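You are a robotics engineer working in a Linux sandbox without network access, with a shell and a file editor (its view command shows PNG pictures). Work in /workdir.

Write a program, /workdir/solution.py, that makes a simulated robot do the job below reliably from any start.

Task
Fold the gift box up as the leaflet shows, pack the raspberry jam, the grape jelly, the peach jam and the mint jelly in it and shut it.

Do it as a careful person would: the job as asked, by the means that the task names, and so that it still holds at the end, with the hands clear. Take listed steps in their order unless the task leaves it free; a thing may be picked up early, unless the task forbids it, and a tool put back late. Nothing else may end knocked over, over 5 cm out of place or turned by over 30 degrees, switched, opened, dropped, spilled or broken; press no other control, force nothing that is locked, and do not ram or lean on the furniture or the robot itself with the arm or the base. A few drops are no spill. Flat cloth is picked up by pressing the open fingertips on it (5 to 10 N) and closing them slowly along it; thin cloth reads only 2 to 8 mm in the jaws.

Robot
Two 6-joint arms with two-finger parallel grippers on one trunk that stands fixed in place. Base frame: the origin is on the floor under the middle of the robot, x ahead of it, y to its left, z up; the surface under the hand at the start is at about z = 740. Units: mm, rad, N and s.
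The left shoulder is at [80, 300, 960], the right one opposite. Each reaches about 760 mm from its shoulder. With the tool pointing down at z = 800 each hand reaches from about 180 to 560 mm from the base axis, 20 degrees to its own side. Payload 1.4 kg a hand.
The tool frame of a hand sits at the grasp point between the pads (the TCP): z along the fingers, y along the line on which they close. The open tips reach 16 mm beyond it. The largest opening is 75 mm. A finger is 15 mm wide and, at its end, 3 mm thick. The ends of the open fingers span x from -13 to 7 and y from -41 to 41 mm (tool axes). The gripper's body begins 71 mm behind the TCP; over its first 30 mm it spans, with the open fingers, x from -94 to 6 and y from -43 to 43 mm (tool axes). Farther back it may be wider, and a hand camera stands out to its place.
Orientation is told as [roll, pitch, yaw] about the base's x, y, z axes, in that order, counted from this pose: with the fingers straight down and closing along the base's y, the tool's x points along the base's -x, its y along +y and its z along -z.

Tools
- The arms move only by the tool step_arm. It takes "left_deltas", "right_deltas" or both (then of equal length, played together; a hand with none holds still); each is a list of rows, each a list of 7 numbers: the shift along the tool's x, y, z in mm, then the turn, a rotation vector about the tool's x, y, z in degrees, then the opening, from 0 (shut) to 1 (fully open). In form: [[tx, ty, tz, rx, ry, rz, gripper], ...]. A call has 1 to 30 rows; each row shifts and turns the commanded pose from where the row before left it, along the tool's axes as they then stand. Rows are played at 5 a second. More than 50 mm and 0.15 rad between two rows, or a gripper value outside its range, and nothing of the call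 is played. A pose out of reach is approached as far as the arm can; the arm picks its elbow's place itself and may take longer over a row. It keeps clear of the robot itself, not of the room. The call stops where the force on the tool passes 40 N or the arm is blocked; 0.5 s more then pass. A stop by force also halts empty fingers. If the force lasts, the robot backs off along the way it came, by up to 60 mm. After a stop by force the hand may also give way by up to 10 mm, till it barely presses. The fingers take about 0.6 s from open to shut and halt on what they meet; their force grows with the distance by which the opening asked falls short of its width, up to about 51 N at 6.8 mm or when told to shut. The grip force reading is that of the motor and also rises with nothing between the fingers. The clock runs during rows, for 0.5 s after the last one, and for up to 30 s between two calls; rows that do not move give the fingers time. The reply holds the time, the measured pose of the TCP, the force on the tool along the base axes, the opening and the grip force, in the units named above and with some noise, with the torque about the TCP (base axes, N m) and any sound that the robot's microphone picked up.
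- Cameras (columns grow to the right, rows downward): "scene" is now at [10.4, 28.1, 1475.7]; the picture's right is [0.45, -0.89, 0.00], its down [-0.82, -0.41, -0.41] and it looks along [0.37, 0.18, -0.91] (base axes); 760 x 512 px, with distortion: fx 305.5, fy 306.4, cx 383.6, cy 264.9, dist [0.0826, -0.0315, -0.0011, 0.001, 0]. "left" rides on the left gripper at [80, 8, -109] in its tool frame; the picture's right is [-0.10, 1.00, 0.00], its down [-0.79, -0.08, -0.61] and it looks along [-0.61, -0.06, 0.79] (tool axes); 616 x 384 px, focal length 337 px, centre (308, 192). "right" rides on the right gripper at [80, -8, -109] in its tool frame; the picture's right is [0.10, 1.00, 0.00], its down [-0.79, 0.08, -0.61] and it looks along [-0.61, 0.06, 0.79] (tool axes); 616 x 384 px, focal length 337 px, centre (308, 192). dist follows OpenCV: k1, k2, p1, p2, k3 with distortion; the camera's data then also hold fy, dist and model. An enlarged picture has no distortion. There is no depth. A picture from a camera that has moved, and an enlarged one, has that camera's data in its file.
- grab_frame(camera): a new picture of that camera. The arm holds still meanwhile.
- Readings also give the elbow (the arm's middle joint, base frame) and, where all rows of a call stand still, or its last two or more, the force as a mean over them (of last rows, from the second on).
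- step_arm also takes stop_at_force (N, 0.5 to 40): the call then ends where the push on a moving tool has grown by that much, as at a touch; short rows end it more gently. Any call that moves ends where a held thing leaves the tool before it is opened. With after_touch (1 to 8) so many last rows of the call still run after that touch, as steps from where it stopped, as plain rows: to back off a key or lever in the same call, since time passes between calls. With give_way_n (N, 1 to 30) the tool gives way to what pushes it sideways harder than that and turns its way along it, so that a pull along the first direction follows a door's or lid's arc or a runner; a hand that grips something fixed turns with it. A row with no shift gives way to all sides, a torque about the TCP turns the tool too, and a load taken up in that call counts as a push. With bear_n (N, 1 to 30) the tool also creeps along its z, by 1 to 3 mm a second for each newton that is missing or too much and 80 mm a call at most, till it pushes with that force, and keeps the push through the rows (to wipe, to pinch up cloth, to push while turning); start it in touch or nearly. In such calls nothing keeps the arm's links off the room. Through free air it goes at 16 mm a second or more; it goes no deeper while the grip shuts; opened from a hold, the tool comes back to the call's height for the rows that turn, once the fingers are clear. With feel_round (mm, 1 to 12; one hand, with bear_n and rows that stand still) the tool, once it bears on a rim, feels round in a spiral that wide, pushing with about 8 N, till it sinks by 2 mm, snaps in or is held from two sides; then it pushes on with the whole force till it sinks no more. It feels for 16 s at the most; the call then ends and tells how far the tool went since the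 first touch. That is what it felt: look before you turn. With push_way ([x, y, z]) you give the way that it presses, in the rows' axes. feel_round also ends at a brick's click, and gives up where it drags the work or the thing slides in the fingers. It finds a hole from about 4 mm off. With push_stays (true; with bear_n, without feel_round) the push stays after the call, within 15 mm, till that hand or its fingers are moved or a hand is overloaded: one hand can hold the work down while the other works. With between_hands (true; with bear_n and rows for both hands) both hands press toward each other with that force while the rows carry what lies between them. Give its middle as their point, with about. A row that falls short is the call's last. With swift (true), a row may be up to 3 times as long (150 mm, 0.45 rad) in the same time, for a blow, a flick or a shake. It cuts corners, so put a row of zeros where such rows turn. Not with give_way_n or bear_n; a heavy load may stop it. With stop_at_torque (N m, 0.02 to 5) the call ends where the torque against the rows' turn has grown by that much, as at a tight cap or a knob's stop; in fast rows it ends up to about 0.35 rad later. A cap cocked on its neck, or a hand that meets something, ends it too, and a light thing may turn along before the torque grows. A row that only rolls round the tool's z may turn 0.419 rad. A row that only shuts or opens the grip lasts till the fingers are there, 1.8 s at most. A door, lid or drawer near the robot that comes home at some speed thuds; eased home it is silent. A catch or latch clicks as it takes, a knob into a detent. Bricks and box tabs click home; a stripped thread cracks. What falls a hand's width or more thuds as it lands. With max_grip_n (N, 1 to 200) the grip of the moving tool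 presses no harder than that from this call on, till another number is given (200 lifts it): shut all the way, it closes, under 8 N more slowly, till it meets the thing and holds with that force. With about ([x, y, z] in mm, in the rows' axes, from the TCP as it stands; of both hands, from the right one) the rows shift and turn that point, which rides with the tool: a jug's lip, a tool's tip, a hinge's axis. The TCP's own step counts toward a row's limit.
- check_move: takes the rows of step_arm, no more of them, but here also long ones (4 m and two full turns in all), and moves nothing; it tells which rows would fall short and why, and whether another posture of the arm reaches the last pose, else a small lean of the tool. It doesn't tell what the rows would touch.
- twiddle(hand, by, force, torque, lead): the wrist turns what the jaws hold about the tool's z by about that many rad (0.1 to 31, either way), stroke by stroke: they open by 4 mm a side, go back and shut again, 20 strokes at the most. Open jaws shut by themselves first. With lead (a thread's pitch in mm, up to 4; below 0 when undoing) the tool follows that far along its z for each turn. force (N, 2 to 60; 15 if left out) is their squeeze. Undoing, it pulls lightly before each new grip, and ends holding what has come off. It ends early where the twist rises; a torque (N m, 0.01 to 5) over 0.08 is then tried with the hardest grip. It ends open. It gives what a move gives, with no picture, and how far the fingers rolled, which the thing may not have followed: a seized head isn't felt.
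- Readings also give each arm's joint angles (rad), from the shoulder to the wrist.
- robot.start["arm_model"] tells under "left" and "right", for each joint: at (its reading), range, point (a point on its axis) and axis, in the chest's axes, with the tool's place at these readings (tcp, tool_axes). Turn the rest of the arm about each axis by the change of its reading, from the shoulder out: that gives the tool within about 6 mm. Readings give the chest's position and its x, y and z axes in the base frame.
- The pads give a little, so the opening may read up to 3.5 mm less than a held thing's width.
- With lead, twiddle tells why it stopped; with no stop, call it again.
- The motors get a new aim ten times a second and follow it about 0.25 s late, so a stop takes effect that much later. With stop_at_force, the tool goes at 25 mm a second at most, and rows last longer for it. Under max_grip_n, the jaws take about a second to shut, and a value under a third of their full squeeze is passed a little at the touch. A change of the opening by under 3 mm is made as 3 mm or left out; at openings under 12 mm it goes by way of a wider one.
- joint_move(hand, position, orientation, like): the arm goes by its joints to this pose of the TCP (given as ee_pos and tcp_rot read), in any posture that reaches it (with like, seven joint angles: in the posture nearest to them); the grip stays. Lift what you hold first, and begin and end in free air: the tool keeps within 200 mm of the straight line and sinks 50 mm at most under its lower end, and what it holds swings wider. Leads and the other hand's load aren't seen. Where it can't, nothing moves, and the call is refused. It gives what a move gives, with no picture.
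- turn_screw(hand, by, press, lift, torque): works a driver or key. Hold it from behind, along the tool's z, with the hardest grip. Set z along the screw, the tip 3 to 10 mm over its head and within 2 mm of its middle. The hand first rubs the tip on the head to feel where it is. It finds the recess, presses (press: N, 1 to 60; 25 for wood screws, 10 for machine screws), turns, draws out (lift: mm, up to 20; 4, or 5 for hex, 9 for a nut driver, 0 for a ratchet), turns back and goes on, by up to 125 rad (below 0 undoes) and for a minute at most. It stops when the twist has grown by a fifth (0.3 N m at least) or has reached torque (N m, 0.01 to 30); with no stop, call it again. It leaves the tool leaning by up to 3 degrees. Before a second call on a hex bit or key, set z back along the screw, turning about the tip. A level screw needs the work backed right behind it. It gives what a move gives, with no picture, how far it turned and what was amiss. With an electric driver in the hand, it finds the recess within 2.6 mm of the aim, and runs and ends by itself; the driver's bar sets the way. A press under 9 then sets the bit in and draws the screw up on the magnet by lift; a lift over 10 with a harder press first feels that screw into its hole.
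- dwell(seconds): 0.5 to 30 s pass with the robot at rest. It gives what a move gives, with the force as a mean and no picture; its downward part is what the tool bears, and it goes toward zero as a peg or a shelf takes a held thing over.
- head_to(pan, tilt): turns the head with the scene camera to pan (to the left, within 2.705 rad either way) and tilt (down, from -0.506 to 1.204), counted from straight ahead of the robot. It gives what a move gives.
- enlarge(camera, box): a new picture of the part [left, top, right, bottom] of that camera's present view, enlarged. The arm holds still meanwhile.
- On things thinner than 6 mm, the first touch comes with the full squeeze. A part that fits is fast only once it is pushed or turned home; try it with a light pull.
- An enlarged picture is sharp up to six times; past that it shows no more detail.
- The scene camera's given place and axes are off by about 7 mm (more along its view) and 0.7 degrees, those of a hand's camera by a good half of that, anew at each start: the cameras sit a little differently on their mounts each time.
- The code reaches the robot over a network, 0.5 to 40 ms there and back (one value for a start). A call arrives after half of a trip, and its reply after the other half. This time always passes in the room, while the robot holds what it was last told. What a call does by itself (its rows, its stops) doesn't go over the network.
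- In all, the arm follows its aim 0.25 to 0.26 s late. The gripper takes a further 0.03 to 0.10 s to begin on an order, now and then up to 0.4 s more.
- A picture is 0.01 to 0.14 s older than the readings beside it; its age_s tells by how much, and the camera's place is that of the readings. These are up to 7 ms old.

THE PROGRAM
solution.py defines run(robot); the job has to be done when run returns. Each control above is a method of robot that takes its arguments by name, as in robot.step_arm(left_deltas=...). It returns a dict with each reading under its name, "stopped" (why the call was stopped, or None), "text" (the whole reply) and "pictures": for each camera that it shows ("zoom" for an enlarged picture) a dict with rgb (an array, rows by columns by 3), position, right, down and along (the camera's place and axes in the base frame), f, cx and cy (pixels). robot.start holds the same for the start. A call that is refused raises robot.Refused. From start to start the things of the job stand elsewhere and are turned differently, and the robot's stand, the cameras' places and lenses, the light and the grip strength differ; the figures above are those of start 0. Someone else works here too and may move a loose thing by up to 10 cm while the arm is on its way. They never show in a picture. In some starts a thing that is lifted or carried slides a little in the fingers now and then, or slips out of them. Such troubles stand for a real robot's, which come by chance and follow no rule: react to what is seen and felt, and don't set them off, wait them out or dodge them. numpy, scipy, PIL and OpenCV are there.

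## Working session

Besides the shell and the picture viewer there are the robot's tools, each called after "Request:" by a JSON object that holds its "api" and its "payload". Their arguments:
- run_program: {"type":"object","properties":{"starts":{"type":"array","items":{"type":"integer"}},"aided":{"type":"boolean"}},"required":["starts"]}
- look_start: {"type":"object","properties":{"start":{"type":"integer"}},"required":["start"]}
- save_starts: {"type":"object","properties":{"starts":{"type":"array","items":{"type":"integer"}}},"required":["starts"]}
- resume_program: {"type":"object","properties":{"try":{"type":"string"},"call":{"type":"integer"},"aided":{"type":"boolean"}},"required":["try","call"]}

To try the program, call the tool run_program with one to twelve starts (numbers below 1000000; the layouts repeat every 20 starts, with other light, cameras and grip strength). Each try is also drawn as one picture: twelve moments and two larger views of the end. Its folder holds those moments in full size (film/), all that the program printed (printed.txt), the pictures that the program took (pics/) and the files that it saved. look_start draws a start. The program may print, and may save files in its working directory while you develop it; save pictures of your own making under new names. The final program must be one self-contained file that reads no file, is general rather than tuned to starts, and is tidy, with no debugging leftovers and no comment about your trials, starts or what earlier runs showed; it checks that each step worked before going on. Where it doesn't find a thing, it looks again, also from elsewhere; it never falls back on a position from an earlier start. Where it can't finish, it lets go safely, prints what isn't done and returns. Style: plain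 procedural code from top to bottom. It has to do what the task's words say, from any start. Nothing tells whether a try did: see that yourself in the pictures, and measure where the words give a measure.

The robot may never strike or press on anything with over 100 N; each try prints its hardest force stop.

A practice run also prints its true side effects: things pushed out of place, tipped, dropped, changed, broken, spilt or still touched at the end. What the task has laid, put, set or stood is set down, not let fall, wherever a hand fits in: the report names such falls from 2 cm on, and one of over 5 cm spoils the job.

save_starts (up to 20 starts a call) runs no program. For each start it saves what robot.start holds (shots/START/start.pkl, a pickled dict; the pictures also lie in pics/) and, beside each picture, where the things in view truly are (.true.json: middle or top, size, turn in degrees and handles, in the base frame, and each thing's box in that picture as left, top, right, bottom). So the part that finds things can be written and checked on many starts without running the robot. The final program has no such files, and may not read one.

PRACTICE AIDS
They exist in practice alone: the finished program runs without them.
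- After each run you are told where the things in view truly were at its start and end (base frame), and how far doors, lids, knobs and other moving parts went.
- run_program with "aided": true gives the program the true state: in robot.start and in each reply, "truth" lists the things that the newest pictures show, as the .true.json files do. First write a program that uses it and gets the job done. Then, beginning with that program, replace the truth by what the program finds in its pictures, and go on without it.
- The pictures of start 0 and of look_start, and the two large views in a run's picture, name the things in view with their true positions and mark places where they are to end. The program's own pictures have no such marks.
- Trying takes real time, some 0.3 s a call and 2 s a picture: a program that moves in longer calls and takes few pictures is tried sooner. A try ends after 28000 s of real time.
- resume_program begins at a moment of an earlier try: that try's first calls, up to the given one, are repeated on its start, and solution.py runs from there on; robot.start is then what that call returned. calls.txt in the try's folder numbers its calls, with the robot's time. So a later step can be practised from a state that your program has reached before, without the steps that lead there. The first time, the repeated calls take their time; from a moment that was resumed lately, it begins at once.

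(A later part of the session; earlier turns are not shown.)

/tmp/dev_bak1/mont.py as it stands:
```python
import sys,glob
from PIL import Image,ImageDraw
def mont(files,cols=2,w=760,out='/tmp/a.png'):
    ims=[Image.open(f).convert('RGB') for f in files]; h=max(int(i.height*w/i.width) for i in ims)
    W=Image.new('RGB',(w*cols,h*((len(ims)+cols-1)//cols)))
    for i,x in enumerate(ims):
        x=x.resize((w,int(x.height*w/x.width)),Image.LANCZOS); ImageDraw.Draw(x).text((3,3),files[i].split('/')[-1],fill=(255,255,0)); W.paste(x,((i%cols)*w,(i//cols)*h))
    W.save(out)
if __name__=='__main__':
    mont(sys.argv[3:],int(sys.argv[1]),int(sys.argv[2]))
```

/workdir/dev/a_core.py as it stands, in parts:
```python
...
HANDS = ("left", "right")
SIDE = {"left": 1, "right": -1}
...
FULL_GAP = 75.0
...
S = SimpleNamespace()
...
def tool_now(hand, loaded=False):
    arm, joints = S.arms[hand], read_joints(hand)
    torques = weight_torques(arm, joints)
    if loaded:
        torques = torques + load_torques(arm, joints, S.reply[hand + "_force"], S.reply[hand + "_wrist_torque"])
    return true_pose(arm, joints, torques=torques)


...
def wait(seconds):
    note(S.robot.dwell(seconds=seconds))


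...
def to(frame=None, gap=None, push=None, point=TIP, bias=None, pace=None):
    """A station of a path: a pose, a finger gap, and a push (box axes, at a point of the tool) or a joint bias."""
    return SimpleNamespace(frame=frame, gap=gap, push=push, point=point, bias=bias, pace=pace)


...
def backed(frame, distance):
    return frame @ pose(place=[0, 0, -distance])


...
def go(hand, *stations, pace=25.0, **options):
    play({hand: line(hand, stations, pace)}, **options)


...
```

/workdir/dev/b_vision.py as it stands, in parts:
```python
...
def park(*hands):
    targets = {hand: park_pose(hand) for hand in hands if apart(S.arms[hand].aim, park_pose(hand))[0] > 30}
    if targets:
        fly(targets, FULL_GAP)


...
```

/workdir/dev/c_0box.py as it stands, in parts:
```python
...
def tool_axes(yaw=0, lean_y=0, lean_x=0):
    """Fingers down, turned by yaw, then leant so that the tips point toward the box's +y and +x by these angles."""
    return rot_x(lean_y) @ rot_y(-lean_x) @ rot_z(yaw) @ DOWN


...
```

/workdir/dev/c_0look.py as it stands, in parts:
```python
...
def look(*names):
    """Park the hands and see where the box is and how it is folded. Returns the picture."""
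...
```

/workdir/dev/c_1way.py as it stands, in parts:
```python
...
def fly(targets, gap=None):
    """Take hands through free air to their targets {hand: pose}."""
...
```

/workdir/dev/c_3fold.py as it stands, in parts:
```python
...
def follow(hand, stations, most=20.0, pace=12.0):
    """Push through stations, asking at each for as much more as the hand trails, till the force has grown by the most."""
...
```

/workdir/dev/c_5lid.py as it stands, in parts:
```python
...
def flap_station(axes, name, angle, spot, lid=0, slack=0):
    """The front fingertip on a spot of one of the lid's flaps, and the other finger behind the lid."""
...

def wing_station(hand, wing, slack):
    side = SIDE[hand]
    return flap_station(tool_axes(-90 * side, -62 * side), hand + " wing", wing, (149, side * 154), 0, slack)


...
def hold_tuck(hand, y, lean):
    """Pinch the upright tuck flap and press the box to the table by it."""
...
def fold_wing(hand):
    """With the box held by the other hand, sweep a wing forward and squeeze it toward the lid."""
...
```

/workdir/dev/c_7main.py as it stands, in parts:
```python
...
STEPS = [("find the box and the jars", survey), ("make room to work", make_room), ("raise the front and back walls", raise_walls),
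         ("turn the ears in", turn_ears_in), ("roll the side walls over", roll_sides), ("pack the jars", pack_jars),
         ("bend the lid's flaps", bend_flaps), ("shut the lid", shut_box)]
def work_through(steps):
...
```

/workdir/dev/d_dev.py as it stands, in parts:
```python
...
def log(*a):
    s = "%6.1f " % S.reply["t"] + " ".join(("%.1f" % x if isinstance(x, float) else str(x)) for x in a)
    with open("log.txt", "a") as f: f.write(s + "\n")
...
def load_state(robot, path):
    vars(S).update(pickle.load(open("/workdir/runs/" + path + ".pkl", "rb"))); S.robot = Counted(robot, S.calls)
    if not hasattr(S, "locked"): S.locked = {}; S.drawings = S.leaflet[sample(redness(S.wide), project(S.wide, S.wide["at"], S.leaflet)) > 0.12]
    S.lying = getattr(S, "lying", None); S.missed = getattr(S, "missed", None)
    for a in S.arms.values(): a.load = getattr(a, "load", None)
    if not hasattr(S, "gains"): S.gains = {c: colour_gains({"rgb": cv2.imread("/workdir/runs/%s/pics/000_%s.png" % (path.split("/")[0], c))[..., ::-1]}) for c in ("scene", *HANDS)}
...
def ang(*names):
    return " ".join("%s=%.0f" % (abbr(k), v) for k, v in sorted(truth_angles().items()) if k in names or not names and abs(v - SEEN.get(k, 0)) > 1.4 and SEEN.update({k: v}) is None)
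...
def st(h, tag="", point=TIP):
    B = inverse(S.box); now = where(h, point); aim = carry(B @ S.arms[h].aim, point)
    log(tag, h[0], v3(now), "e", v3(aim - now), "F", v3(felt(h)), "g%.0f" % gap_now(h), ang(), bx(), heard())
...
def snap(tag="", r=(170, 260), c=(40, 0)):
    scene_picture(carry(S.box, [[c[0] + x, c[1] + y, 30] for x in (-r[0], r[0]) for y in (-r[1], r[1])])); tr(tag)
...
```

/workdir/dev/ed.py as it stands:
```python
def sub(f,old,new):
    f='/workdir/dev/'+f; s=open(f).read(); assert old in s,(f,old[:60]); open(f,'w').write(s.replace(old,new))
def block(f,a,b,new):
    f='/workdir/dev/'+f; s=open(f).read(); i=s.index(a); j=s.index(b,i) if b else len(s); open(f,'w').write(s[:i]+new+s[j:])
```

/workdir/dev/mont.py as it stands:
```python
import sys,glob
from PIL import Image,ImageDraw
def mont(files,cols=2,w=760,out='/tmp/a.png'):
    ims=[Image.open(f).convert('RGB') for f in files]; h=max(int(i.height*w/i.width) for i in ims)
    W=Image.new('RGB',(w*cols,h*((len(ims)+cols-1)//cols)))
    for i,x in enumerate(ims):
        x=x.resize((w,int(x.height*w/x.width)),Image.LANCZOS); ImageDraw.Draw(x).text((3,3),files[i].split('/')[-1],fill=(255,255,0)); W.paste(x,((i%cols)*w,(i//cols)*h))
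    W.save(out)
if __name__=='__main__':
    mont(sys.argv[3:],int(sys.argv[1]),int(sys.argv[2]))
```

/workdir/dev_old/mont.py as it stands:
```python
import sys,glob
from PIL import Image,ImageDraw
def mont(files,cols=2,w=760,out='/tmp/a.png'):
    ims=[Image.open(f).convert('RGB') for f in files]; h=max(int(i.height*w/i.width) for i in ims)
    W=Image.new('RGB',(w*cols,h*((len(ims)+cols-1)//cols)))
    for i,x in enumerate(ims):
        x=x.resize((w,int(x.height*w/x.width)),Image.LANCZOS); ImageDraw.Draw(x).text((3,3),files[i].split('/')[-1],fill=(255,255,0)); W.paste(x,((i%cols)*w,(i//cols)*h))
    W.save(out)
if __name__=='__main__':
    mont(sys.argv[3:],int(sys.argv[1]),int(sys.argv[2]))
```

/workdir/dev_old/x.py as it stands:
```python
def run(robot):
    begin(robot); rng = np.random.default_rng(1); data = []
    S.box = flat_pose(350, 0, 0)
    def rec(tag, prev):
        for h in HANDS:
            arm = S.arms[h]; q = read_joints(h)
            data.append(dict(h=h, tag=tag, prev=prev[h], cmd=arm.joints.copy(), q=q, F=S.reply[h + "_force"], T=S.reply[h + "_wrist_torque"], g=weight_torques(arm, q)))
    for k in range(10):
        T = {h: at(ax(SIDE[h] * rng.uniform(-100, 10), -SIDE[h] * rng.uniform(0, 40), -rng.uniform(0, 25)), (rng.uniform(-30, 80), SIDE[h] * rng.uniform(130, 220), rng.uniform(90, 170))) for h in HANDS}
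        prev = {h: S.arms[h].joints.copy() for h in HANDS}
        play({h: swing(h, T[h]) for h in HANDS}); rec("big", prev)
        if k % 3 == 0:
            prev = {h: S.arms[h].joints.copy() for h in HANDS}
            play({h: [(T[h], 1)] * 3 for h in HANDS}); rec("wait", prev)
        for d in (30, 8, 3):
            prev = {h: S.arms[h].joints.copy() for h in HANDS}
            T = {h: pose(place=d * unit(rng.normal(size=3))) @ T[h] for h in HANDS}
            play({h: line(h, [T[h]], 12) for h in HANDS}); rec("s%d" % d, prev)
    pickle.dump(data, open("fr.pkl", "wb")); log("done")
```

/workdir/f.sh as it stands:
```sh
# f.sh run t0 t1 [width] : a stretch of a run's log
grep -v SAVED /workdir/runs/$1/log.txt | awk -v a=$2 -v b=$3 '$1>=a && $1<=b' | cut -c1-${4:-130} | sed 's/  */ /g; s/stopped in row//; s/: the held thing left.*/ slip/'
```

```bash
cd /workdir && cat dev/c_0box.py; grep -n "def follow" -A32 dev/c_*.py | cut -d- -f3- | head -60; grep -n "def pad_end" -A8 dev/*.py | head -20
```

```text
# ---------------------------------------------------------------- the box

def mirrored(half):
    return half + [(x, -y) for x, y in half[::-1]]


def spread_over(outline, step=12):
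    """Points on the flat blank along an outline and inside it."""
    corners = np.array(outline, np.float32)
    xs, ys = (np.arange(low + step / 2, high, step) for low, high in zip(corners.min(0), corners.max(0)))
    inside = [(x, y) for x in xs for y in ys if cv2.pointPolygonTest(corners, (float(x), float(y)), False) > 0]
    points = np.vstack([along_outline(corners, step)[0], corners, *inside])
    return np.c_[points, np.full(len(points), CARD / 2)]


def make_panels():
    """Each panel's parent, a point and the axis of its crease, and its outline on the flat blank."""
    notch = [(-95.8, 0.1), (-96.6, 4), (-98.8, 7.4), (-102.2, 9.7), (-106.2, 10.5)]
    corner = [(185.8, 108), (224, 108), (234, 105.5), (241, 99), (244.5, 90), (245, 84)]
    panels = {
        "floor": (None, (41.5, 0), (0, 1), mirrored([(-41.5, 123.3), (41.5, 123.3)])),
        "front": ("floor", (-41.5, 0), (0, 1), mirrored(notch + [(-106.2, 120), (-41.5, 120)])),
        "back": ("floor", (41.5, 0), (0, -1), mirrored([(41.5, 120), (106.2, 120)])),
        "lid": ("back", (106.2, 0), (0, -1), mirrored([(106.2, 112), (185.8, 112)])),
        "tuck": ("lid", (185.8, 0), (0, -1), mirrored(corner))}
    ear = [(45, 120), (45, 154), (48.8, 157.5), (88.8, 157.5), (104, 132.5), (104.5, 120)]
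    wing = [(109, 112), (109, 121.3), (112.5, 131), (120, 143.5), (131, 156), (142.5, 168.5), (160.5, 168.5), (180, 113.3),
            (180, 112)]
    inner = [(39.5, 195.1), (36.3, 258.3), (9, 258.3), (8, 261.3)]
    for hand, side in SIDE.items():
        for name, parent, crease, outline in (
                ("front ear", "front", 120, [(-x, y) for x, y in ear]),
                ("back ear", "back", 120, ear),
                ("wing", "lid", 112, wing),
                ("outer", "floor", 123.3, [(-43.3, 123.3), (-43.3, 188.3), (43.3, 188.3), (43.3, 123.3)]),
                ("top", hand + " outer", 188.3, [(-39.5, 188.3), (-39.5, 195.1), (39.5, 195.1), (39.5, 188.3)]),
                ("inner", hand + " top", 195.1, inner + [(-x, y) for x, y in inner[::-1]])):
            panels[hand + " " + name] = (parent, (0, side * crease), (side, 0), [(x, side * y) for x, y in outline])
    return {name: SimpleNamespace(parent=parent, point=np.r_[point, CARD / 2], axis=np.r_[axis, 0.0],
                                  outline=np.array(outline, float), grid=spread_over(outline))
            for name, (parent, point, axis, outline) in panels.items()}


PANELS = make_panels()


def panel_frames(angles):
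    """For each panel, the pose that takes its points from the flat blank to the box folded by these angles."""
    frames = {None: np.eye(4)}
    for name, panel in PANELS.items():
        axes = turn(panel.axis * np.radians(angles.get(name, 0)))
        frames[name] = frames[panel.parent] @ pose(axes, panel.point - axes @ panel.point)
    return frames


def tool_axes(yaw=0, lean_y=0, lean_x=0):
    """Fingers down, turned by yaw, then leant so that the tips point toward the box's +y and +x by these angles."""
    return rot_x(lean_y) @ rot_y(-lean_x) @ rot_z(yaw) @ DOWN


def at(axes, place, point=TIP):
    """The pose with these axes that puts a point of the tool at a place, all in the box's frame."""
    return S.box @ pose(axes, np.asarray(place, float) - axes @ np.asarray(point, float))
dev/c_3fold.py:23:def follow(hand, stations, most=20.0, pace=12.0):
    """Push through stations, asking at each for as much more as the hand trails, till the force has grown by the most."""
    before = felt(hand)
    for station in stations:
        station.bias = trail(hand)
        go(hand, station, pace=pace)
        st(hand, " f", station.point)
        if np.linalg.norm(felt(other(hand))) > 30: st(other(hand), " holder")  # dev
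        if np.linalg.norm(felt(hand) - before) > most:
            log("FOLLOW ENDED")
            return


def press_down(hand, frame, force, gap=FULL_GAP):
    """From above, set the fingertips on the card and press it to the table, making up for what the force falls short."""
    go(hand, to(raised(frame, 7), gap), to(raised(frame, -2), pace=4), to(frame, push=[0, 0, -0.7 * force]))
    st(hand, "touch")
    go(hand, to(frame, push=[0, 0, np.clip(felt(hand)[2], 0.3 * force, force) - 1.7 * force]))
    st(hand, "press")


def lift_off(hand, height=90):
    here = tool_now(hand, True)
    go(hand, here, to(raised(here, 15), pace=10), raised(here, height))


def room_astride(box):
    """How far from the trunk the hands are when they stand astride the flat front wall of a blank that lies there."""
    move = box @ inverse(S.box)
    return min(trunk_room(hand, reach(hand, move @ astride(hand, -2, FULL_GAP).frame)[0]) for hand in HANDS)


def flat_goal():
dev/c_3fold.py:12:def pad_end(finger, gap, x=0.0):
dev/c_3fold.py-13-    """The end of the pad of the finger on the tool's +y (1) or -y (-1) side."""
dev/c_3fold.py-14-    return np.array([x, finger * gap / 2, TIP_Z])
dev/c_3fold.py-15-
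dev/c_3fold.py-16-
dev/c_3fold.py-17-def round_crease(name, angle, reach, off, y):
dev/c_3fold.py-18-    """A point so far from the front or back wall's crease and so far off its outer face, with the wall at that angle."""
dev/c_3fold.py-19-    way = np.sign(PANELS[name].point[0])
dev/c_3fold.py-20-    return carry(panel_frames({name: angle})[name], [way * (41.5 + reach), y, -off])
```

```bash
cd /workdir && grep SAVED runs/090_start269/log.txt | tail -5; cat dev/x.py; cat b.sh; python3 dev/mont.py 3 500 runs/090_start269/pics/556_zoom.png runs/090_start269/pics/572_zoom.png runs/090_start269/pics/579_zoom.png  runs/090_start269/pics/597_zoom.png runs/090_start269/pics/604_zoom.png runs/090_start269/pics/622_zoom.png
```

```text
 704.7 SAVED pack_all_the_jars2 call 484
 727.6 SAVED pack_all_the_jars3 call 501
 761.9 SAVED bend_the_left_wing0 call 523
 797.2 SAVED bend_the_left_wing1 call 547
 831.8 SAVED bend_the_left_wing2 call 571
def run(robot):
    begin(Counted(robot))
    work_through(STEPS)
cd /workdir; cat dev/a_core.py $(ls dev/b_*.py) $(ls dev/c_*.py 2>/dev/null) dev/d_dev.py dev/${1:-x}.py > solution.py; python3 -c "import ast;ast.parse(open('solution.py').read())"; date
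```

View /tmp/a.png

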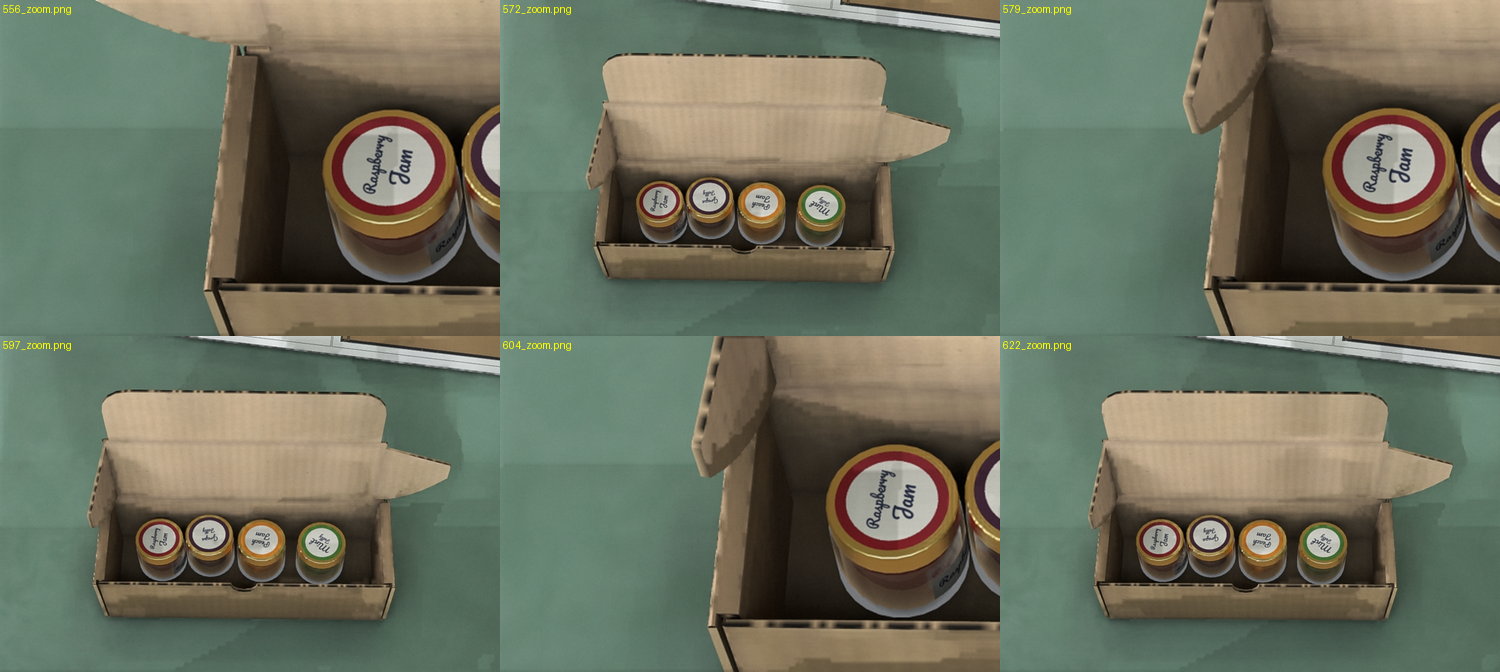

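```bash
cd /workdir && cat > dev/w1.py <<'EOF'
def run(robot):
    load_state(robot, "090_start269/pack_all_the_jars3")
    hand = "left"; holder = "right"
    hold_tuck(holder, 20, 28)
    first = wing_station(hand, -40, FULL_GAP).frame
    fly({hand: backed(first, 45)}, FULL_GAP)
    go(hand, first)
    def sn(tag): snap(tag, (60, 70), (20, 120)); log(tag, ang("left wing", "lid", "back", "tuck"))
    sn("first")
    steps = [(angle, FULL_GAP) for angle in (-10, 15, 40, 68, 95)] + [(118, 20), (125, 2), (140, 0), (150, 0), (157, 0)]
    for step in steps:
        follow(hand, [wing_station(hand, *step)])
        if step[0] > 90: sn(str(step))
    wait(3); sn("waited")
    last = wing_station(hand, 85, FULL_GAP)
    for s in (wing_station(hand, 135, 0), wing_station(hand, 115, 15), last):
        go(hand, s, pace=15); st(hand, "back", s.point); sn("back")
    go(hand, backed(last.frame, 50)); sn("out")
    grip = tool_now(holder, True)
    go(holder, grip, to(gap=50), backed(grip, 45)); sn("free")
EOF
sh b.sh w1
```

```text
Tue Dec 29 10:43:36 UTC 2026
```

Request:
{"api": "resume_program", "payload": {"try": "090_start269", "call": 501, "aided": true}}

```text
start 269: the program ran to its end; ended at 762 s after 36 calls; force stops 0; side effects: none; picture: runs/091_start269/film.png
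truly, at the start (base frame, mm): gift box middle [389.0, 67.0, 741.0], turned -74.0 degrees; raspberry jam middle [259.0, 283.0, 761.0], turned -52.0 degrees; gift box inside top [393.0, 68.0, 743.0], turned -74.0 degrees; grape jelly middle [449.0, 300.0, 761.0], turned 99.0 degrees; peach jam middle [538.0, -291.0, 761.0], turned 78.0 degrees; mint jelly middle [446.0, -301.0, 761.0], turned 61.0 degrees; gift box left front ear middle [283.0, 181.0, 741.0], turned to -0.0 degrees (shut 90.0, open 0.0); gift box left outer wall middle [347.0, 218.0, 741.0], turned to -0.0 degrees (shut 90.0, open 0.0); gift box front wall middle [318.0, 47.0, 741.0], turned to -0.0 degrees (shut 90.0, open 0.0); gift box left wall top middle [338.0, 252.0, 741.0], turned to -0.0 degrees (shut 90.0, open 0.0); gift box left back ear middle [422.0, 219.0, 741.0], turned to 0.0 degrees (shut 90.0, open 0.0); gift box left inner wall middle [328.0, 286.0, 741.0], turned to -0.0 degrees (shut 90.0, open 0.0); gift box back wall middle [461.0, 87.0, 741.0], turned to -0.0 degrees (shut 90.0, open 0.0); gift box right front ear middle [357.0, -85.0, 741.0], turned to -0.0 degrees (shut 90.0, open 0.0); gift box left lid wing middle [493.0, 236.0, 741.0], turned to 0.0 degrees (shut 90.0, open 0.0); gift box lid middle [530.0, 107.0, 741.0], turned to -0.0 degrees (shut 90.0, open 0.0)
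truly, at the end (base frame, mm): gift box middle [401.0, 5.0, 741.0], turned -91.0 degrees; raspberry jam middle [416.0, 81.0, 764.0], turned -6.0 degrees; gift box inside top [405.0, 5.0, 743.0], turned -91.0 degrees; grape jelly middle [420.0, 37.0, 764.0], turned 99.0 degrees; peach jam middle [414.0, -9.0, 764.0], turned 77.0 degrees; mint jelly middle [411.0, -62.0, 764.0], turned 58.0 degrees; gift box tuck flap middle [443.0, 4.0, 915.0], turned to -0.4 degrees (shut 90.0, open 0.0); gift box left lid wing middle [421.0, 116.0, 845.0], turned to 93.3 degrees (shut 90.0, open 0.0); gift box left wall top middle [403.0, 125.0, 806.0], turned to 90.8 degrees (shut 90.0, open 0.0); gift box left back ear middle [427.0, 125.0, 772.0], turned to 89.3 degrees (shut 90.0, open 0.0); gift box left outer wall middle [403.0, 129.0, 774.0], turned to 89.6 degrees (shut 90.0, open 0.0); gift box left inner wall middle [403.0, 122.0, 775.0], turned to 88.6 degrees (shut 90.0, open 0.0); gift box lid middle [442.0, 4.0, 846.0], turned to -0.0 degrees (shut 90.0, open 0.0); gift box left front ear middle [379.0, 126.0, 772.0], turned to 89.3 degrees (shut 90.0, open 0.0); gift box right lid wing middle [440.0, -130.0, 845.0], turned to 0.9 degrees (shut 90.0, open 0.0); gift box right wall top middle [399.0, -115.0, 806.0], turned to 94.3 degrees (shut 90.0, open 0.0)
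truly, parts that move: gift box left front ear turns from 90 (shut) to 0 (open) degrees: -0 at the start, -0 to 148.7 on the way, 89.3 at the end; gift box left outer wall turns from 90 (shut) to 0 (open) degrees: -0 at the start, -0 to 90.4 on the way, 89.6 at the end; gift box front wall turns from 90 (shut) to 0 (open) degrees: -0 at the start, -0 to 123.3 on the way, 90 at the end; gift box left wall top turns from 90 (shut) to 0 (open) degrees: -0 at the start, -0.2 to 98.3 on the way, 90.8 at the end; gift box left back ear turns from 90 (shut) to 0 (open) degrees: 0 at the start, -4.3 to 148.2 on the way, 89.3 at the end; gift box left inner wall turns from 90 (shut) to 0 (open) degrees: -0 at the start, -0 to 111.9 on the way, 88.6 at the end; gift box back wall turns from 90 (shut) to 0 (open) degrees: -0 at the start, -0 to 137.6 on the way, 90 at the end; gift box right front ear turns from 90 (shut) to 0 (open) degrees: -0 at the start, -0.4 to 146.4 on the way, 89.3 at the end
```

```bash
cd /workdir && sh f.sh 091_start269 0 2000 150
```

```text
 735.9 tuck held r 42,-21,183 e 0,1,2 F -2,-4,11 g2 back=89 front=90 RBE=89 RI=85 RO=90 RT=94 BOX 401,5,-1 
 740.8 first TRUTH ([401.0, 5.0, 741.0], -91.0, 0) LBE=89 LFE=89 LI=89 LO=90 LT=91
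 740.8 first LW=1 lid=-0 tuck=1
 741.8 f l 53,152,109 e -2,1,0 F 3,0,0 g68 
 742.7 f l 40,154,110 e -8,-1,-1 F 4,-1,0 g75 LW=15 
 743.6 f l 19,147,108 e -3,-2,1 F 4,2,-1 g75 LW=45 
 744.5 f l -2,130,107 e 5,-1,2 F 1,2,-1 g75 LW=76 
 745.7 f l -2,111,109 e 1,-1,0 F 1,2,0 g75 LW=99 
 745.7 (95, 75.0) TRUTH ([401.0, 5.0, 741.0], -91.0, 0) 
 745.7 (95, 75.0) back=90 LW=99 lid=-0 tuck=0
 746.7 f l 5,93,110 e -1,1,-1 F 2,2,-1 g59 LW=124 
 746.7 (118, 20) TRUTH ([401.0, 5.0, 741.0], -91.0, 0) 
 746.7 (118, 20) back=90 LW=124 lid=-0 tuck=0
 748.0 f l 6,90,109 e 0,0,0 F 1,1,-1 g39 LW=129 
 748.0 (125, 2) TRUTH ([401.0, 5.0, 741.0], -91.0, 0) 
 748.0 (125, 2) back=90 LW=129 lid=-0 tuck=0
 749.2 f l 13,82,109 e 1,-1,0 F -1,0,0 g30 LW=144 
 749.2 (140, 0) TRUTH ([401.0, 5.0, 741.0], -91.0, 0) 
 749.2 (140, 0) back=90 LW=144 lid=-0 tuck=-0
 750.0 f l 17,77,109 e 2,0,0 F -2,0,0 g24 LW=153 
 750.0 (150, 0) TRUTH ([401.0, 5.0, 741.0], -91.0, 0) 
 750.0 (150, 0) back=90 LW=153 lid=-0 tuck=-1
 751.3 f l 23,73,109 e 0,0,0 F -1,1,1 g19 LW=162 
 751.3 (157, 0) TRUTH ([401.0, 5.0, 741.0], -91.0, 0) 
 751.3 (157, 0) back=90 LW=162 lid=-0 tuck=-1
 754.8 waited TRUTH ([401.0, 5.0, 741.0], -91.0, 0) 
 754.8 waited back=90 LW=162 lid=-0 tuck=-0
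 756.1 back l 11,83,110 e 0,0,-1 F 1,0,0 g32 LW=141 
 756.1 back TRUTH ([401.0, 5.0, 741.0], -91.0, 0) 
 756.1 back back=90 LW=141 lid=-0 tuck=-0
 757.4 back l 4,97,111 e -1,-1,-2 F -1,-1,0 g55 LW=122 
 757.4 back TRUTH ([401.0, 5.0, 741.0], -91.0, 0) 
 757.4 back back=90 LW=122 lid=-0 tuck=-0
 758.3 back l 2,117,111 e -3,0,-2 F 0,0,0 g75 LW=94 
 758.3 back TRUTH ([401.0, 5.0, 741.0], -91.0, 0) 
 758.3 back back=90 LW=94 lid=-0 tuck=-0
 759.5 out TRUTH ([401.0, 5.0, 741.0], -91.0, 0) 
 759.5 out LW=93 lid=-0 tuck=-0
 761.5 free TRUTH ([401.0, 5.0, 741.0], -91.0, 0) 
 761.5 free LW=93 lid=-0 tuck=-0
```

```bash
cd /workdir && cat > dev/w1.py <<'EOF'
def run(robot):
    load_state(robot, "090_start269/pack_all_the_jars3")
    hand = "left"; holder = "right"
    def sn(tag): snap(tag, (60, 70), (20, 120)); log(tag, ang("left wing", "lid", "back", "tuck"))
    for k in range(3):
        hold_tuck(holder, 20, 28)
        first = wing_station(hand, -40, FULL_GAP).frame
        fly({hand: backed(first, 45)}, FULL_GAP)
        go(hand, first)
        sn("first")
        steps = [(angle, FULL_GAP) for angle in (-10, 15, 40, 68, 95)] + [(118, 20), (125, 2), (140, 0), (150, 0), (157, 0)]
        follow(hand, [wing_station(hand, *step) for step in steps])
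        wait(3); sn("waited")
        last = wing_station(hand, 85, FULL_GAP)
        go(hand, wing_station(hand, 135, 0), wing_station(hand, 115, 15), last, pace=15); st(hand, "back", last.point); sn("back")
        go(hand, backed(last.frame, 50)); sn("out")
        S.angles[hand + " wing"] = 92
        grip = tool_now(holder, True)
        go(holder, grip, to(gap=50), backed(grip, 45)); sn("free")
        park(*HANDS); sn("parked")
        look("left wing")
EOF
sh b.sh w1
```

```text
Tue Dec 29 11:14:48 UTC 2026
```

Request:
{"api": "resume_program", "payload": {"try": "090_start269", "call": 501, "aided": true}}

```text
start 269: the program ran to its end; ended at 832 s after 85 calls; force stops 0; side effects: none; picture: runs/092_start269/film.png
truly, at the start (base frame, mm): gift box middle [389.0, 67.0, 741.0], turned -74.0 degrees; raspberry jam middle [259.0, 283.0, 761.0], turned -52.0 degrees; gift box inside top [393.0, 68.0, 743.0], turned -74.0 degrees; grape jelly middle [449.0, 300.0, 761.0], turned 99.0 degrees; peach jam middle [538.0, -291.0, 761.0], turned 78.0 degrees; mint jelly middle [446.0, -301.0, 761.0], turned 61.0 degrees; gift box left front ear middle [283.0, 181.0, 741.0], turned to -0.0 degrees (shut 90.0, open 0.0); gift box left outer wall middle [347.0, 218.0, 741.0], turned to -0.0 degrees (shut 90.0, open 0.0); gift box front wall middle [318.0, 47.0, 741.0], turned to -0.0 degrees (shut 90.0, open 0.0); gift box left wall top middle [338.0, 252.0, 741.0], turned to -0.0 degrees (shut 90.0, open 0.0); gift box left back ear middle [422.0, 219.0, 741.0], turned to 0.0 degrees (shut 90.0, open 0.0); gift box left inner wall middle [328.0, 286.0, 741.0], turned to -0.0 degrees (shut 90.0, open 0.0); gift box back wall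 middle [461.0, 87.0, 741.0], turned to -0.0 degrees (shut 90.0, open 0.0); gift box right front ear middle [357.0, -85.0, 741.0], turned to -0.0 degrees (shut 90.0, open 0.0); gift box left lid wing middle [493.0, 236.0, 741.0], turned to 0.0 degrees (shut 90.0, open 0.0); gift box lid middle [530.0, 107.0, 741.0], turned to -0.0 degrees (shut 90.0, open 0.0)
truly, at the end (base frame, mm): gift box middle [405.0, 5.0, 741.0], turned -91.0 degrees; raspberry jam middle [419.0, 81.0, 764.0], turned -6.0 degrees; gift box inside top [409.0, 5.0, 743.0], turned -91.0 degrees; grape jelly middle [424.0, 38.0, 764.0], turned 99.0 degrees; peach jam middle [418.0, -9.0, 764.0], turned 77.0 degrees; mint jelly middle [416.0, -61.0, 764.0], turned 58.0 degrees; gift box left wall top middle [406.0, 126.0, 806.0], turned to 90.8 degrees (shut 90.0, open 0.0); gift box left lid wing middle [424.0, 115.0, 845.0], turned to 96.2 degrees (shut 90.0, open 0.0); gift box left outer wall middle [406.0, 129.0, 774.0], turned to 89.6 degrees (shut 90.0, open 0.0); gift box left inner wall middle [406.0, 122.0, 775.0], turned to 88.6 degrees (shut 90.0, open 0.0); gift box right lid wing middle [444.0, -130.0, 845.0], turned to 0.9 degrees (shut 90.0, open 0.0); gift box right wall top middle [403.0, -115.0, 806.0], turned to 94.3 degrees (shut 90.0, open 0.0); gift box right outer wall middle [403.0, -118.0, 774.0], turned to 89.6 degrees (shut 90.0, open 0.0); gift box right inner wall middle [403.0, -111.0, 774.0], turned to 85.1 degrees (shut 90.0, open 0.0)
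truly, parts that move: gift box left front ear turns from 90 (shut) to 0 (open) degrees: -0 at the start, -0 to 89.3 on the way, 89.3 at the end; gift box left outer wall turns from 90 (shut) to 0 (open) degrees: -0 at the start, -0 to 89.6 on the way, 89.6 at the end; gift box front wall turns from 90 (shut) to 0 (open) degrees: -0 at the start, -0 to 90 on the way, 90 at the end; gift box left wall top turns from 90 (shut) to 0 (open) degrees: -0 at the start, -0 to 90.8 on the way, 90.8 at the end; gift box left back ear turns from 90 (shut) to 0 (open) degrees: 0 at the start, 0 to 89.3 on the way, 89.3 at the end; gift box left inner wall turns from 90 (shut) to 0 (open) degrees: -0 at the start, -0 to 88.6 on the way, 88.6 at the end; gift box back wall turns from 90 (shut) to 0 (open) degrees: -0 at the start, -0 to 90.2 on the way, 90.1 at the end; gift box right front ear turns from 90 (shut) to 0 (open) degrees: -0 at the start, -0 to 89.3 on the way, 89.3 at the end
```

```bash
cd /workdir && sh f.sh 092_start269 0 2000 150 | grep -v TRUTH
```

```text
 734.4 tuck held r 45,-20,189 e -3,0,-4 F 1,1,14 g2 back=89 front=90 LT=91 RI=85 RO=90 RT=94 BOX 401,5,-1 
 738.5 first LW=1 lid=-0 tuck=1
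 739.7 f l 52,153,110 e -2,0,-1 F 3,0,0 g68 LW=2 
 740.7 f l 39,152,110 e -7,1,-1 F 5,0,1 g75 LW=17 
 741.6 f l 20,146,109 e -5,-1,0 F 3,1,-2 g75 LW=43 
 742.5 f l -1,130,107 e 4,-1,2 F 2,0,-1 g75 LW=76 
 743.4 f l -2,111,108 e 2,-1,1 F 2,1,0 g75 LW=99 
 744.4 f l 3,94,109 e 0,0,0 F 0,2,1 g59 LW=122 
 745.6 f l 7,88,111 e 0,1,-2 F 1,0,0 g39 LW=130 
 746.3 f l 16,80,110 e -2,0,-1 F 1,1,1 g30 LW=146 
 747.5 f l 17,77,109 e 2,-1,0 F -2,1,0 g24 LW=152 
 748.8 f l 22,74,108 e 1,0,1 F -1,1,1 g19 LW=160 
 752.3 waited back=90 LW=160 lid=-0 tuck=-0
 753.8 back l -11,114,113 e 11,3,-4 F -3,-1,0 g75 LW=88 tuck=4 
 753.8 back back=89 LW=88 lid=-1 tuck=4
 755.0 out back=89 LW=78 lid=-1 tuck=4
 757.0 free back=89 LW=78 lid=-1 tuck=1
 760.4 parked LW=78
 760.4 LOOK 394,16,-1 true 403,5,-1 lid=-1 LW=78(78) LI=97(89) RT=83(94) RI=97(85) front=90 back=90
 770.0 tuck held r 45,-17,186 e -4,-3,-1 F 1,0,14 g2 BOX 403,5,-1 
 774.1 first back=89 LW=78 lid=-1 tuck=2
 775.1 f l 51,153,108 e -1,1,1 F 2,1,0 g68 
 776.0 f l 33,153,110 e -1,0,-1 F 2,1,0 g75 
 777.0 f l 18,146,109 e -2,-1,0 F 2,0,-1 g75 
 777.9 f l 3,129,110 e 0,0,-1 F 2,1,0 g75 
 778.8 f l -1,110,108 e 1,0,1 F 1,1,0 g75 LW=101 
 779.7 f l 5,94,111 e -1,0,-2 F 1,1,0 g59 LW=123 
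 781.0 f l 6,89,109 e 0,0,0 F 0,0,0 g39 LW=128 
 782.2 f l 13,81,109 e 1,0,0 F -1,0,1 g30 LW=144 
 783.4 f l 18,77,108 e 1,-1,1 F -2,0,0 g24 LW=154 tuck=-0 
 784.6 f l 22,74,108 e 1,0,1 F -1,0,-1 g19 LW=160 
 788.1 waited back=90 LW=160 lid=-0 tuck=-0
 789.5 back l -11,115,112 e 10,2,-3 F -3,-1,0 g75 LW=87 tuck=4 
 789.5 back back=89 LW=87 lid=-1 tuck=4
 790.5 out back=89 LW=78 lid=-1 tuck=4
 792.4 free back=89 LW=78 lid=-1 tuck=1
 796.5 parked LW=78
 796.5 LOOK 395,16,-1 true 405,6,-1 lid=-2 LW=79(78) LI=97(89) RT=83(94) RI=97(85) front=90 back=90
 804.7 tuck held r 46,-21,185 e -4,1,0 F 1,1,12 g2 RFE=89 BOX 405,6,-1 
 809.5 first back=89 LW=78 lid=-0 tuck=1
 810.5 f l 51,152,108 e 0,1,1 F 3,0,-1 g68 
 811.4 f l 32,153,108 e 0,0,1 F 2,-1,-1 g75 
 812.3 f l 18,147,108 e -2,-1,1 F 2,1,0 g75 
 813.2 f l 5,129,109 e -2,0,0 F 2,1,-1 g75 
 814.3 f l 1,110,110 e -2,0,-1 F 2,1,-1 g75 LW=102 
 815.2 f l 4,94,108 e -1,-1,1 F 1,0,0 g60 LW=121 
 815.9 f l 7,90,109 e -1,-1,0 F 2,0,-1 g39 LW=127 
 817.1 f l 12,80,110 e 1,1,-1 F -1,0,1 g28 LW=145 tuck=-0 
 818.4 f l 18,77,109 e 1,-1,0 F -1,1,0 g24 LW=153 
 819.6 f l 22,74,109 e 2,0,0 F -2,1,-1 g20 LW=161 
 823.1 waited back=90 LW=161 lid=0 tuck=-1
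 824.5 back l 0,116,106 e 0,1,3 F -2,-1,0 g75 LW=97 
 824.5 back back=90 LW=97 lid=0 tuck=-1
 825.6 out back=90 LW=96 lid=0 tuck=-1
 827.6 free back=90 LW=96 lid=0 tuck=-1
 831.6 parked LW=96
 831.6 LOOK 395,16,-1 true 405,5,-1 LW=98(96) LI=97(89) RT=83(94) RI=97(85) front=90 back=90
```

```bash
cd /workdir && python3 - <<'EOF'
exec(open('dev/ed.py').read())
sub('c_5lid.py','''def wing_station(hand, wing, slack):
    side = SIDE[hand]
    return flap_station(tool_axes(-90 * side, -62 * side), hand + " wing", wing, (149, side * 154), 0, slack)
''','''def wing_station(hand, wing, slack, reach=42):
    side = SIDE[hand]
    return flap_station(tool_axes(-90 * side, -62 * side), hand + " wing", wing, (149, side * (112 + reach)), 0, slack)
''')
sub('c_5lid.py','''    last = wing_station(hand, 85, FULL_GAP)
    go(hand, wing_station(hand, 135, 0), wing_station(hand, 115, 15), last, pace=15)
    go(hand, backed(last.frame, 50))
''','''    for step in ((135, 5, 40), (110, 14, 35), (78, 18, 33)):
        go(hand, wing_station(hand, *step), pace=15)
        st(hand, "back", wing_station(hand, *step).point)
    go(hand, backed(S.arms[hand].aim, 50))
''')
EOF
cat > dev/w1.py <<'EOF'
def run(robot):
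    load_state(robot, "090_start269/pack_all_the_jars3")
    for k in range(2):
        for hand in HANDS:
            fold_wing(hand); park(*HANDS); look(hand + " wing")
    work_through(STEPS[-2:])
EOF
cat dev/final.py; sh b.sh w1
```

```text
import ast, glob, re, symtable, builtins
src = "".join(open(f).read() for f in ["/workdir/dev/a_core.py"] + sorted(glob.glob("/workdir/dev/b_*.py")) + sorted(glob.glob("/workdir/dev/c_*.py")))
DEV = {"st", "log", "snap", "save_state", "tr", "tab", "log_look"}
lines = src.split("\n"); drop = {i for i, l in enumerate(lines) if l.endswith("# dev")}
for n in ast.walk(ast.parse(src)):
    if isinstance(n, ast.Expr) and isinstance(n.value, ast.Call) and getattr(n.value.func, "id", "") in DEV:
        if lines[n.lineno - 1][:n.col_offset].strip() and n.lineno - 1 not in drop: print("INLINE", lines[n.lineno - 1])
        drop |= set(range(n.lineno - 1, n.end_lineno))
out = "\n".join(l for i, l in enumerate(lines) if i not in drop)
head = '''def work_through(steps):
    for index, (_, step) in enumerate(steps):
'''
assert head in out
out = out.replace(head, '''def run(robot):
    begin(robot)
    for index, (_, step) in enumerate(STEPS):
''').replace("in steps[index:]))", "in STEPS[index:]))")
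out = re.sub(r"\n{4,}", "\n\n\n", out).rstrip("\n") + "\n"
open("/workdir/solution.py", "w").write(out)
tree = ast.parse(out)
loads = {n.id for n in ast.walk(tree) if isinstance(n, ast.Name) and isinstance(n.ctx, ast.Load)}
top = symtable.symtable(out, "s", "exec")
defined = {s.get_name() for s in top.get_symbols() if s.is_assigned() or s.is_imported()}
print("unused globals", sorted(defined - loads - {"run"}))
def undefined(t):
    return {s.get_name() for s in t.get_symbols() if s.is_global() and s.is_referenced()} | set().union(*[undefined(c) for c in t.get_children()])
print("undefined", sorted(undefined(top) - defined - set(dir(builtins))))
for f in ast.walk(tree):
    if isinstance(f, ast.FunctionDef):
        st_ = {n.id for n in ast.walk(f) if isinstance(n, ast.Name) and isinstance(n.ctx, ast.Store)} | {a.arg for a in f.args.args}
        ld = {n.id for n in ast.walk(f) if isinstance(n, ast.Name) and isinstance(n.ctx, ast.Load)}
        if st_ - ld - {"_"}: print("unused in", f.name, st_ - ld - {"_"})
print(len(out.split("\n")), "lines; longest", max(map(len, out.split("\n"))), "; over 130:", sum(len(l) > 130 for l in out.split("\n")))
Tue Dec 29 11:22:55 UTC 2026
```

Request:
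{"api": "resume_program", "payload": {"try": "090_start269", "call": 501, "aided": true}}

```text
start 269: the program ran to its end; ended at 951 s after 154 calls; force stops 0; side effects: none; picture: runs/093_start269/film.png
truly, at the start (base frame, mm): gift box middle [389.0, 67.0, 741.0], turned -74.0 degrees; raspberry jam middle [259.0, 283.0, 761.0], turned -52.0 degrees; gift box inside top [393.0, 68.0, 743.0], turned -74.0 degrees; grape jelly middle [449.0, 300.0, 761.0], turned 99.0 degrees; peach jam middle [538.0, -291.0, 761.0], turned 78.0 degrees; mint jelly middle [446.0, -301.0, 761.0], turned 61.0 degrees; gift box left front ear middle [283.0, 181.0, 741.0], turned to -0.0 degrees (shut 90.0, open 0.0); gift box left outer wall middle [347.0, 218.0, 741.0], turned to -0.0 degrees (shut 90.0, open 0.0); gift box front wall middle [318.0, 47.0, 741.0], turned to -0.0 degrees (shut 90.0, open 0.0); gift box left wall top middle [338.0, 252.0, 741.0], turned to -0.0 degrees (shut 90.0, open 0.0); gift box left back ear middle [422.0, 219.0, 741.0], turned to 0.0 degrees (shut 90.0, open 0.0); gift box left inner wall middle [328.0, 286.0, 741.0], turned to -0.0 degrees (shut 90.0, open 0.0); gift box back wall middle [461.0, 87.0, 741.0], turned to -0.0 degrees (shut 90.0, open 0.0); gift box right front ear middle [357.0, -85.0, 741.0], turned to -0.0 degrees (shut 90.0, open 0.0); gift box left lid wing middle [493.0, 236.0, 741.0], turned to 0.0 degrees (shut 90.0, open 0.0); gift box lid middle [530.0, 107.0, 741.0], turned to -0.0 degrees (shut 90.0, open 0.0)
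truly, at the end (base frame, mm): gift box middle [394.0, 9.0, 741.0], turned -89.0 degrees; gift box left wall top middle [391.0, 129.0, 806.0], turned to 90.7 degrees (shut 90.0, open 0.0); gift box left front ear middle [367.0, 128.0, 772.0], turned to 89.3 degrees (shut 90.0, open 0.0); gift box left outer wall middle [391.0, 132.0, 774.0], turned to 89.6 degrees (shut 90.0, open 0.0); gift box left inner wall middle [391.0, 125.0, 775.0], turned to 88.7 degrees (shut 90.0, open 0.0); gift box left lid wing middle [394.0, 119.0, 782.0], turned to 94.7 degrees (shut 90.0, open 0.0); gift box right wall top middle [396.0, -112.0, 806.0], turned to 94.2 degrees (shut 90.0, open 0.0); gift box right front ear middle [372.0, -112.0, 772.0], turned to 89.3 degrees (shut 90.0, open 0.0); gift box right outer wall middle [397.0, -115.0, 774.0], turned to 89.6 degrees (shut 90.0, open 0.0); gift box right inner wall middle [396.0, -108.0, 774.0], turned to 85.2 degrees (shut 90.0, open 0.0); gift box right lid wing middle [399.0, -102.0, 782.0], turned to 94.4 degrees (shut 90.0, open 0.0)
truly, parts that move: gift box left front ear turns from 90 (shut) to 0 (open) degrees: -0 at the start, -0 to 89.3 on the way, 89.3 at the end; gift box left outer wall turns from 90 (shut) to 0 (open) degrees: -0 at the start, -0 to 89.6 on the way, 89.6 at the end; gift box front wall turns from 90 (shut) to 0 (open) degrees: -0 at the start, -0 to 90 on the way, 89.2 at the end; gift box left wall top turns from 90 (shut) to 0 (open) degrees: -0 at the start, -0 to 90.8 on the way, 90.7 at the end; gift box left back ear turns from 90 (shut) to 0 (open) degrees: 0 at the start, 0 to 0 on the way, 0 at the end; gift box left inner wall turns from 90 (shut) to 0 (open) degrees: -0 at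 the start, -0 to 88.7 on the way, 88.7 at the end; gift box back wall turns from 90 (shut) to 0 (open) degrees: -0 at the start, -0 to 91.2 on the way, 91.2 at the end; gift box right front ear turns from 90 (shut) to 0 (open) degrees: -0 at the start, -0 to 89.3 on the way, 89.3 at the end
The box is folded, packed and shut.
```

```bash
cd /workdir && sh f.sh 093_start269 0 2000 150 | grep -v TRUTH | grep -E "back [lr]|LOOK|====|g19|g20"; tail -3 runs/093_start269/printed.txt
```

```text
 749.4 f l 22,74,108 e 2,0,1 F -3,1,0 g19 LW=161 
 754.1 back l 11,85,109 e 1,0,0 F 1,0,0 g36 LW=139 
 755.0 back l 8,102,110 e 0,0,-1 F -2,0,0 g49 LW=119 
 756.5 back l 11,121,109 e -2,-1,0 F 0,0,-1 g52 LW=92 
 763.3 LOOK 391,16,-1 true 401,5,-1 LW=93(92) LI=97(89) RT=83(94) RI=97(85) front=90 back=90
 786.2 f r 23,-74,109 e 1,0,0 F -2,-2,0 g19 RW=162 
 791.0 back r 12,-84,111 e 0,0,-2 F 0,0,-1 g36 RW=142 
 791.9 back r 8,-102,112 e 0,1,-3 F -1,0,0 g49 RW=118 
 793.3 back r 9,-119,112 e 0,-1,-3 F -1,1,2 g52 RW=93 
 801.0 LOOK 391,16,-1 true 401,5,-1 LI=97(89) RW=95(93) RT=83(94) RI=97(85) front=90 back=90
 822.7 f l 22,75,108 e 2,-1,1 F -2,1,1 g19 LW=160 
 827.4 back l 13,82,106 e 0,3,3 F -1,0,1 g36 LW=144 
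 828.3 back l 8,100,106 e 0,1,3 F -2,0,-1 g49 LW=122 
 829.7 back l 11,119,108 e -1,1,1 F -2,0,0 g52 LW=95 
 836.2 LOOK 391,16,-1 true 400,5,-1 LW=96(95) LI=97(89) RT=83(94) RI=97(85) front=90 back=90
 858.8 f r 21,-73,109 e 2,-1,0 F -2,0,0 g20 RW=160 
 863.5 back r 11,-87,106 e 1,2,3 F 1,0,-1 g36 RW=138 
 864.5 back r 10,-103,107 e -1,2,2 F 2,-1,-1 g49 RW=117 
 865.4 back r 9,-122,107 e 1,2,2 F -2,0,0 g52 RW=95 
 871.5 LOOK 391,16,-1 true 400,5,-1 lid=-1 LI=97(89) RW=96(94) RT=83(94) RI=97(85) front=90 back=90
 871.5 ===== bend the tuck flap 0
 887.6 on l -4,-57,143 e 2,2,5 F -2,-1,6 g19 lid=6 tuck=94 
 901.0 LOOK 392,16,-1 true 402,6,-2 lid=-1 tuck=73 LI=97(89) RT=83(94) RI=97(85) front=90 back=90
 901.0 ===== shut the lid 0
 940.7 LOOK 382,19,2 true 394,9,1 lid=41 tuck=50 LI=97(89) RT=83(94) RI=97(85) front=90 back=90
 946.4 LOOK 382,19,2 true 394,9,1 lid=126(91) tuck=98(88) LI=97(89) front=90(89) back=90(91)
The box is folded, packed and shut.
```

```bash
cd /workdir && sh b.sh && tail -4 solution.py
```

```text
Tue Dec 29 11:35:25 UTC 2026
    raise RuntimeError("no state")
def run(robot):
    begin(Counted(robot))
    work_through(STEPS)
```

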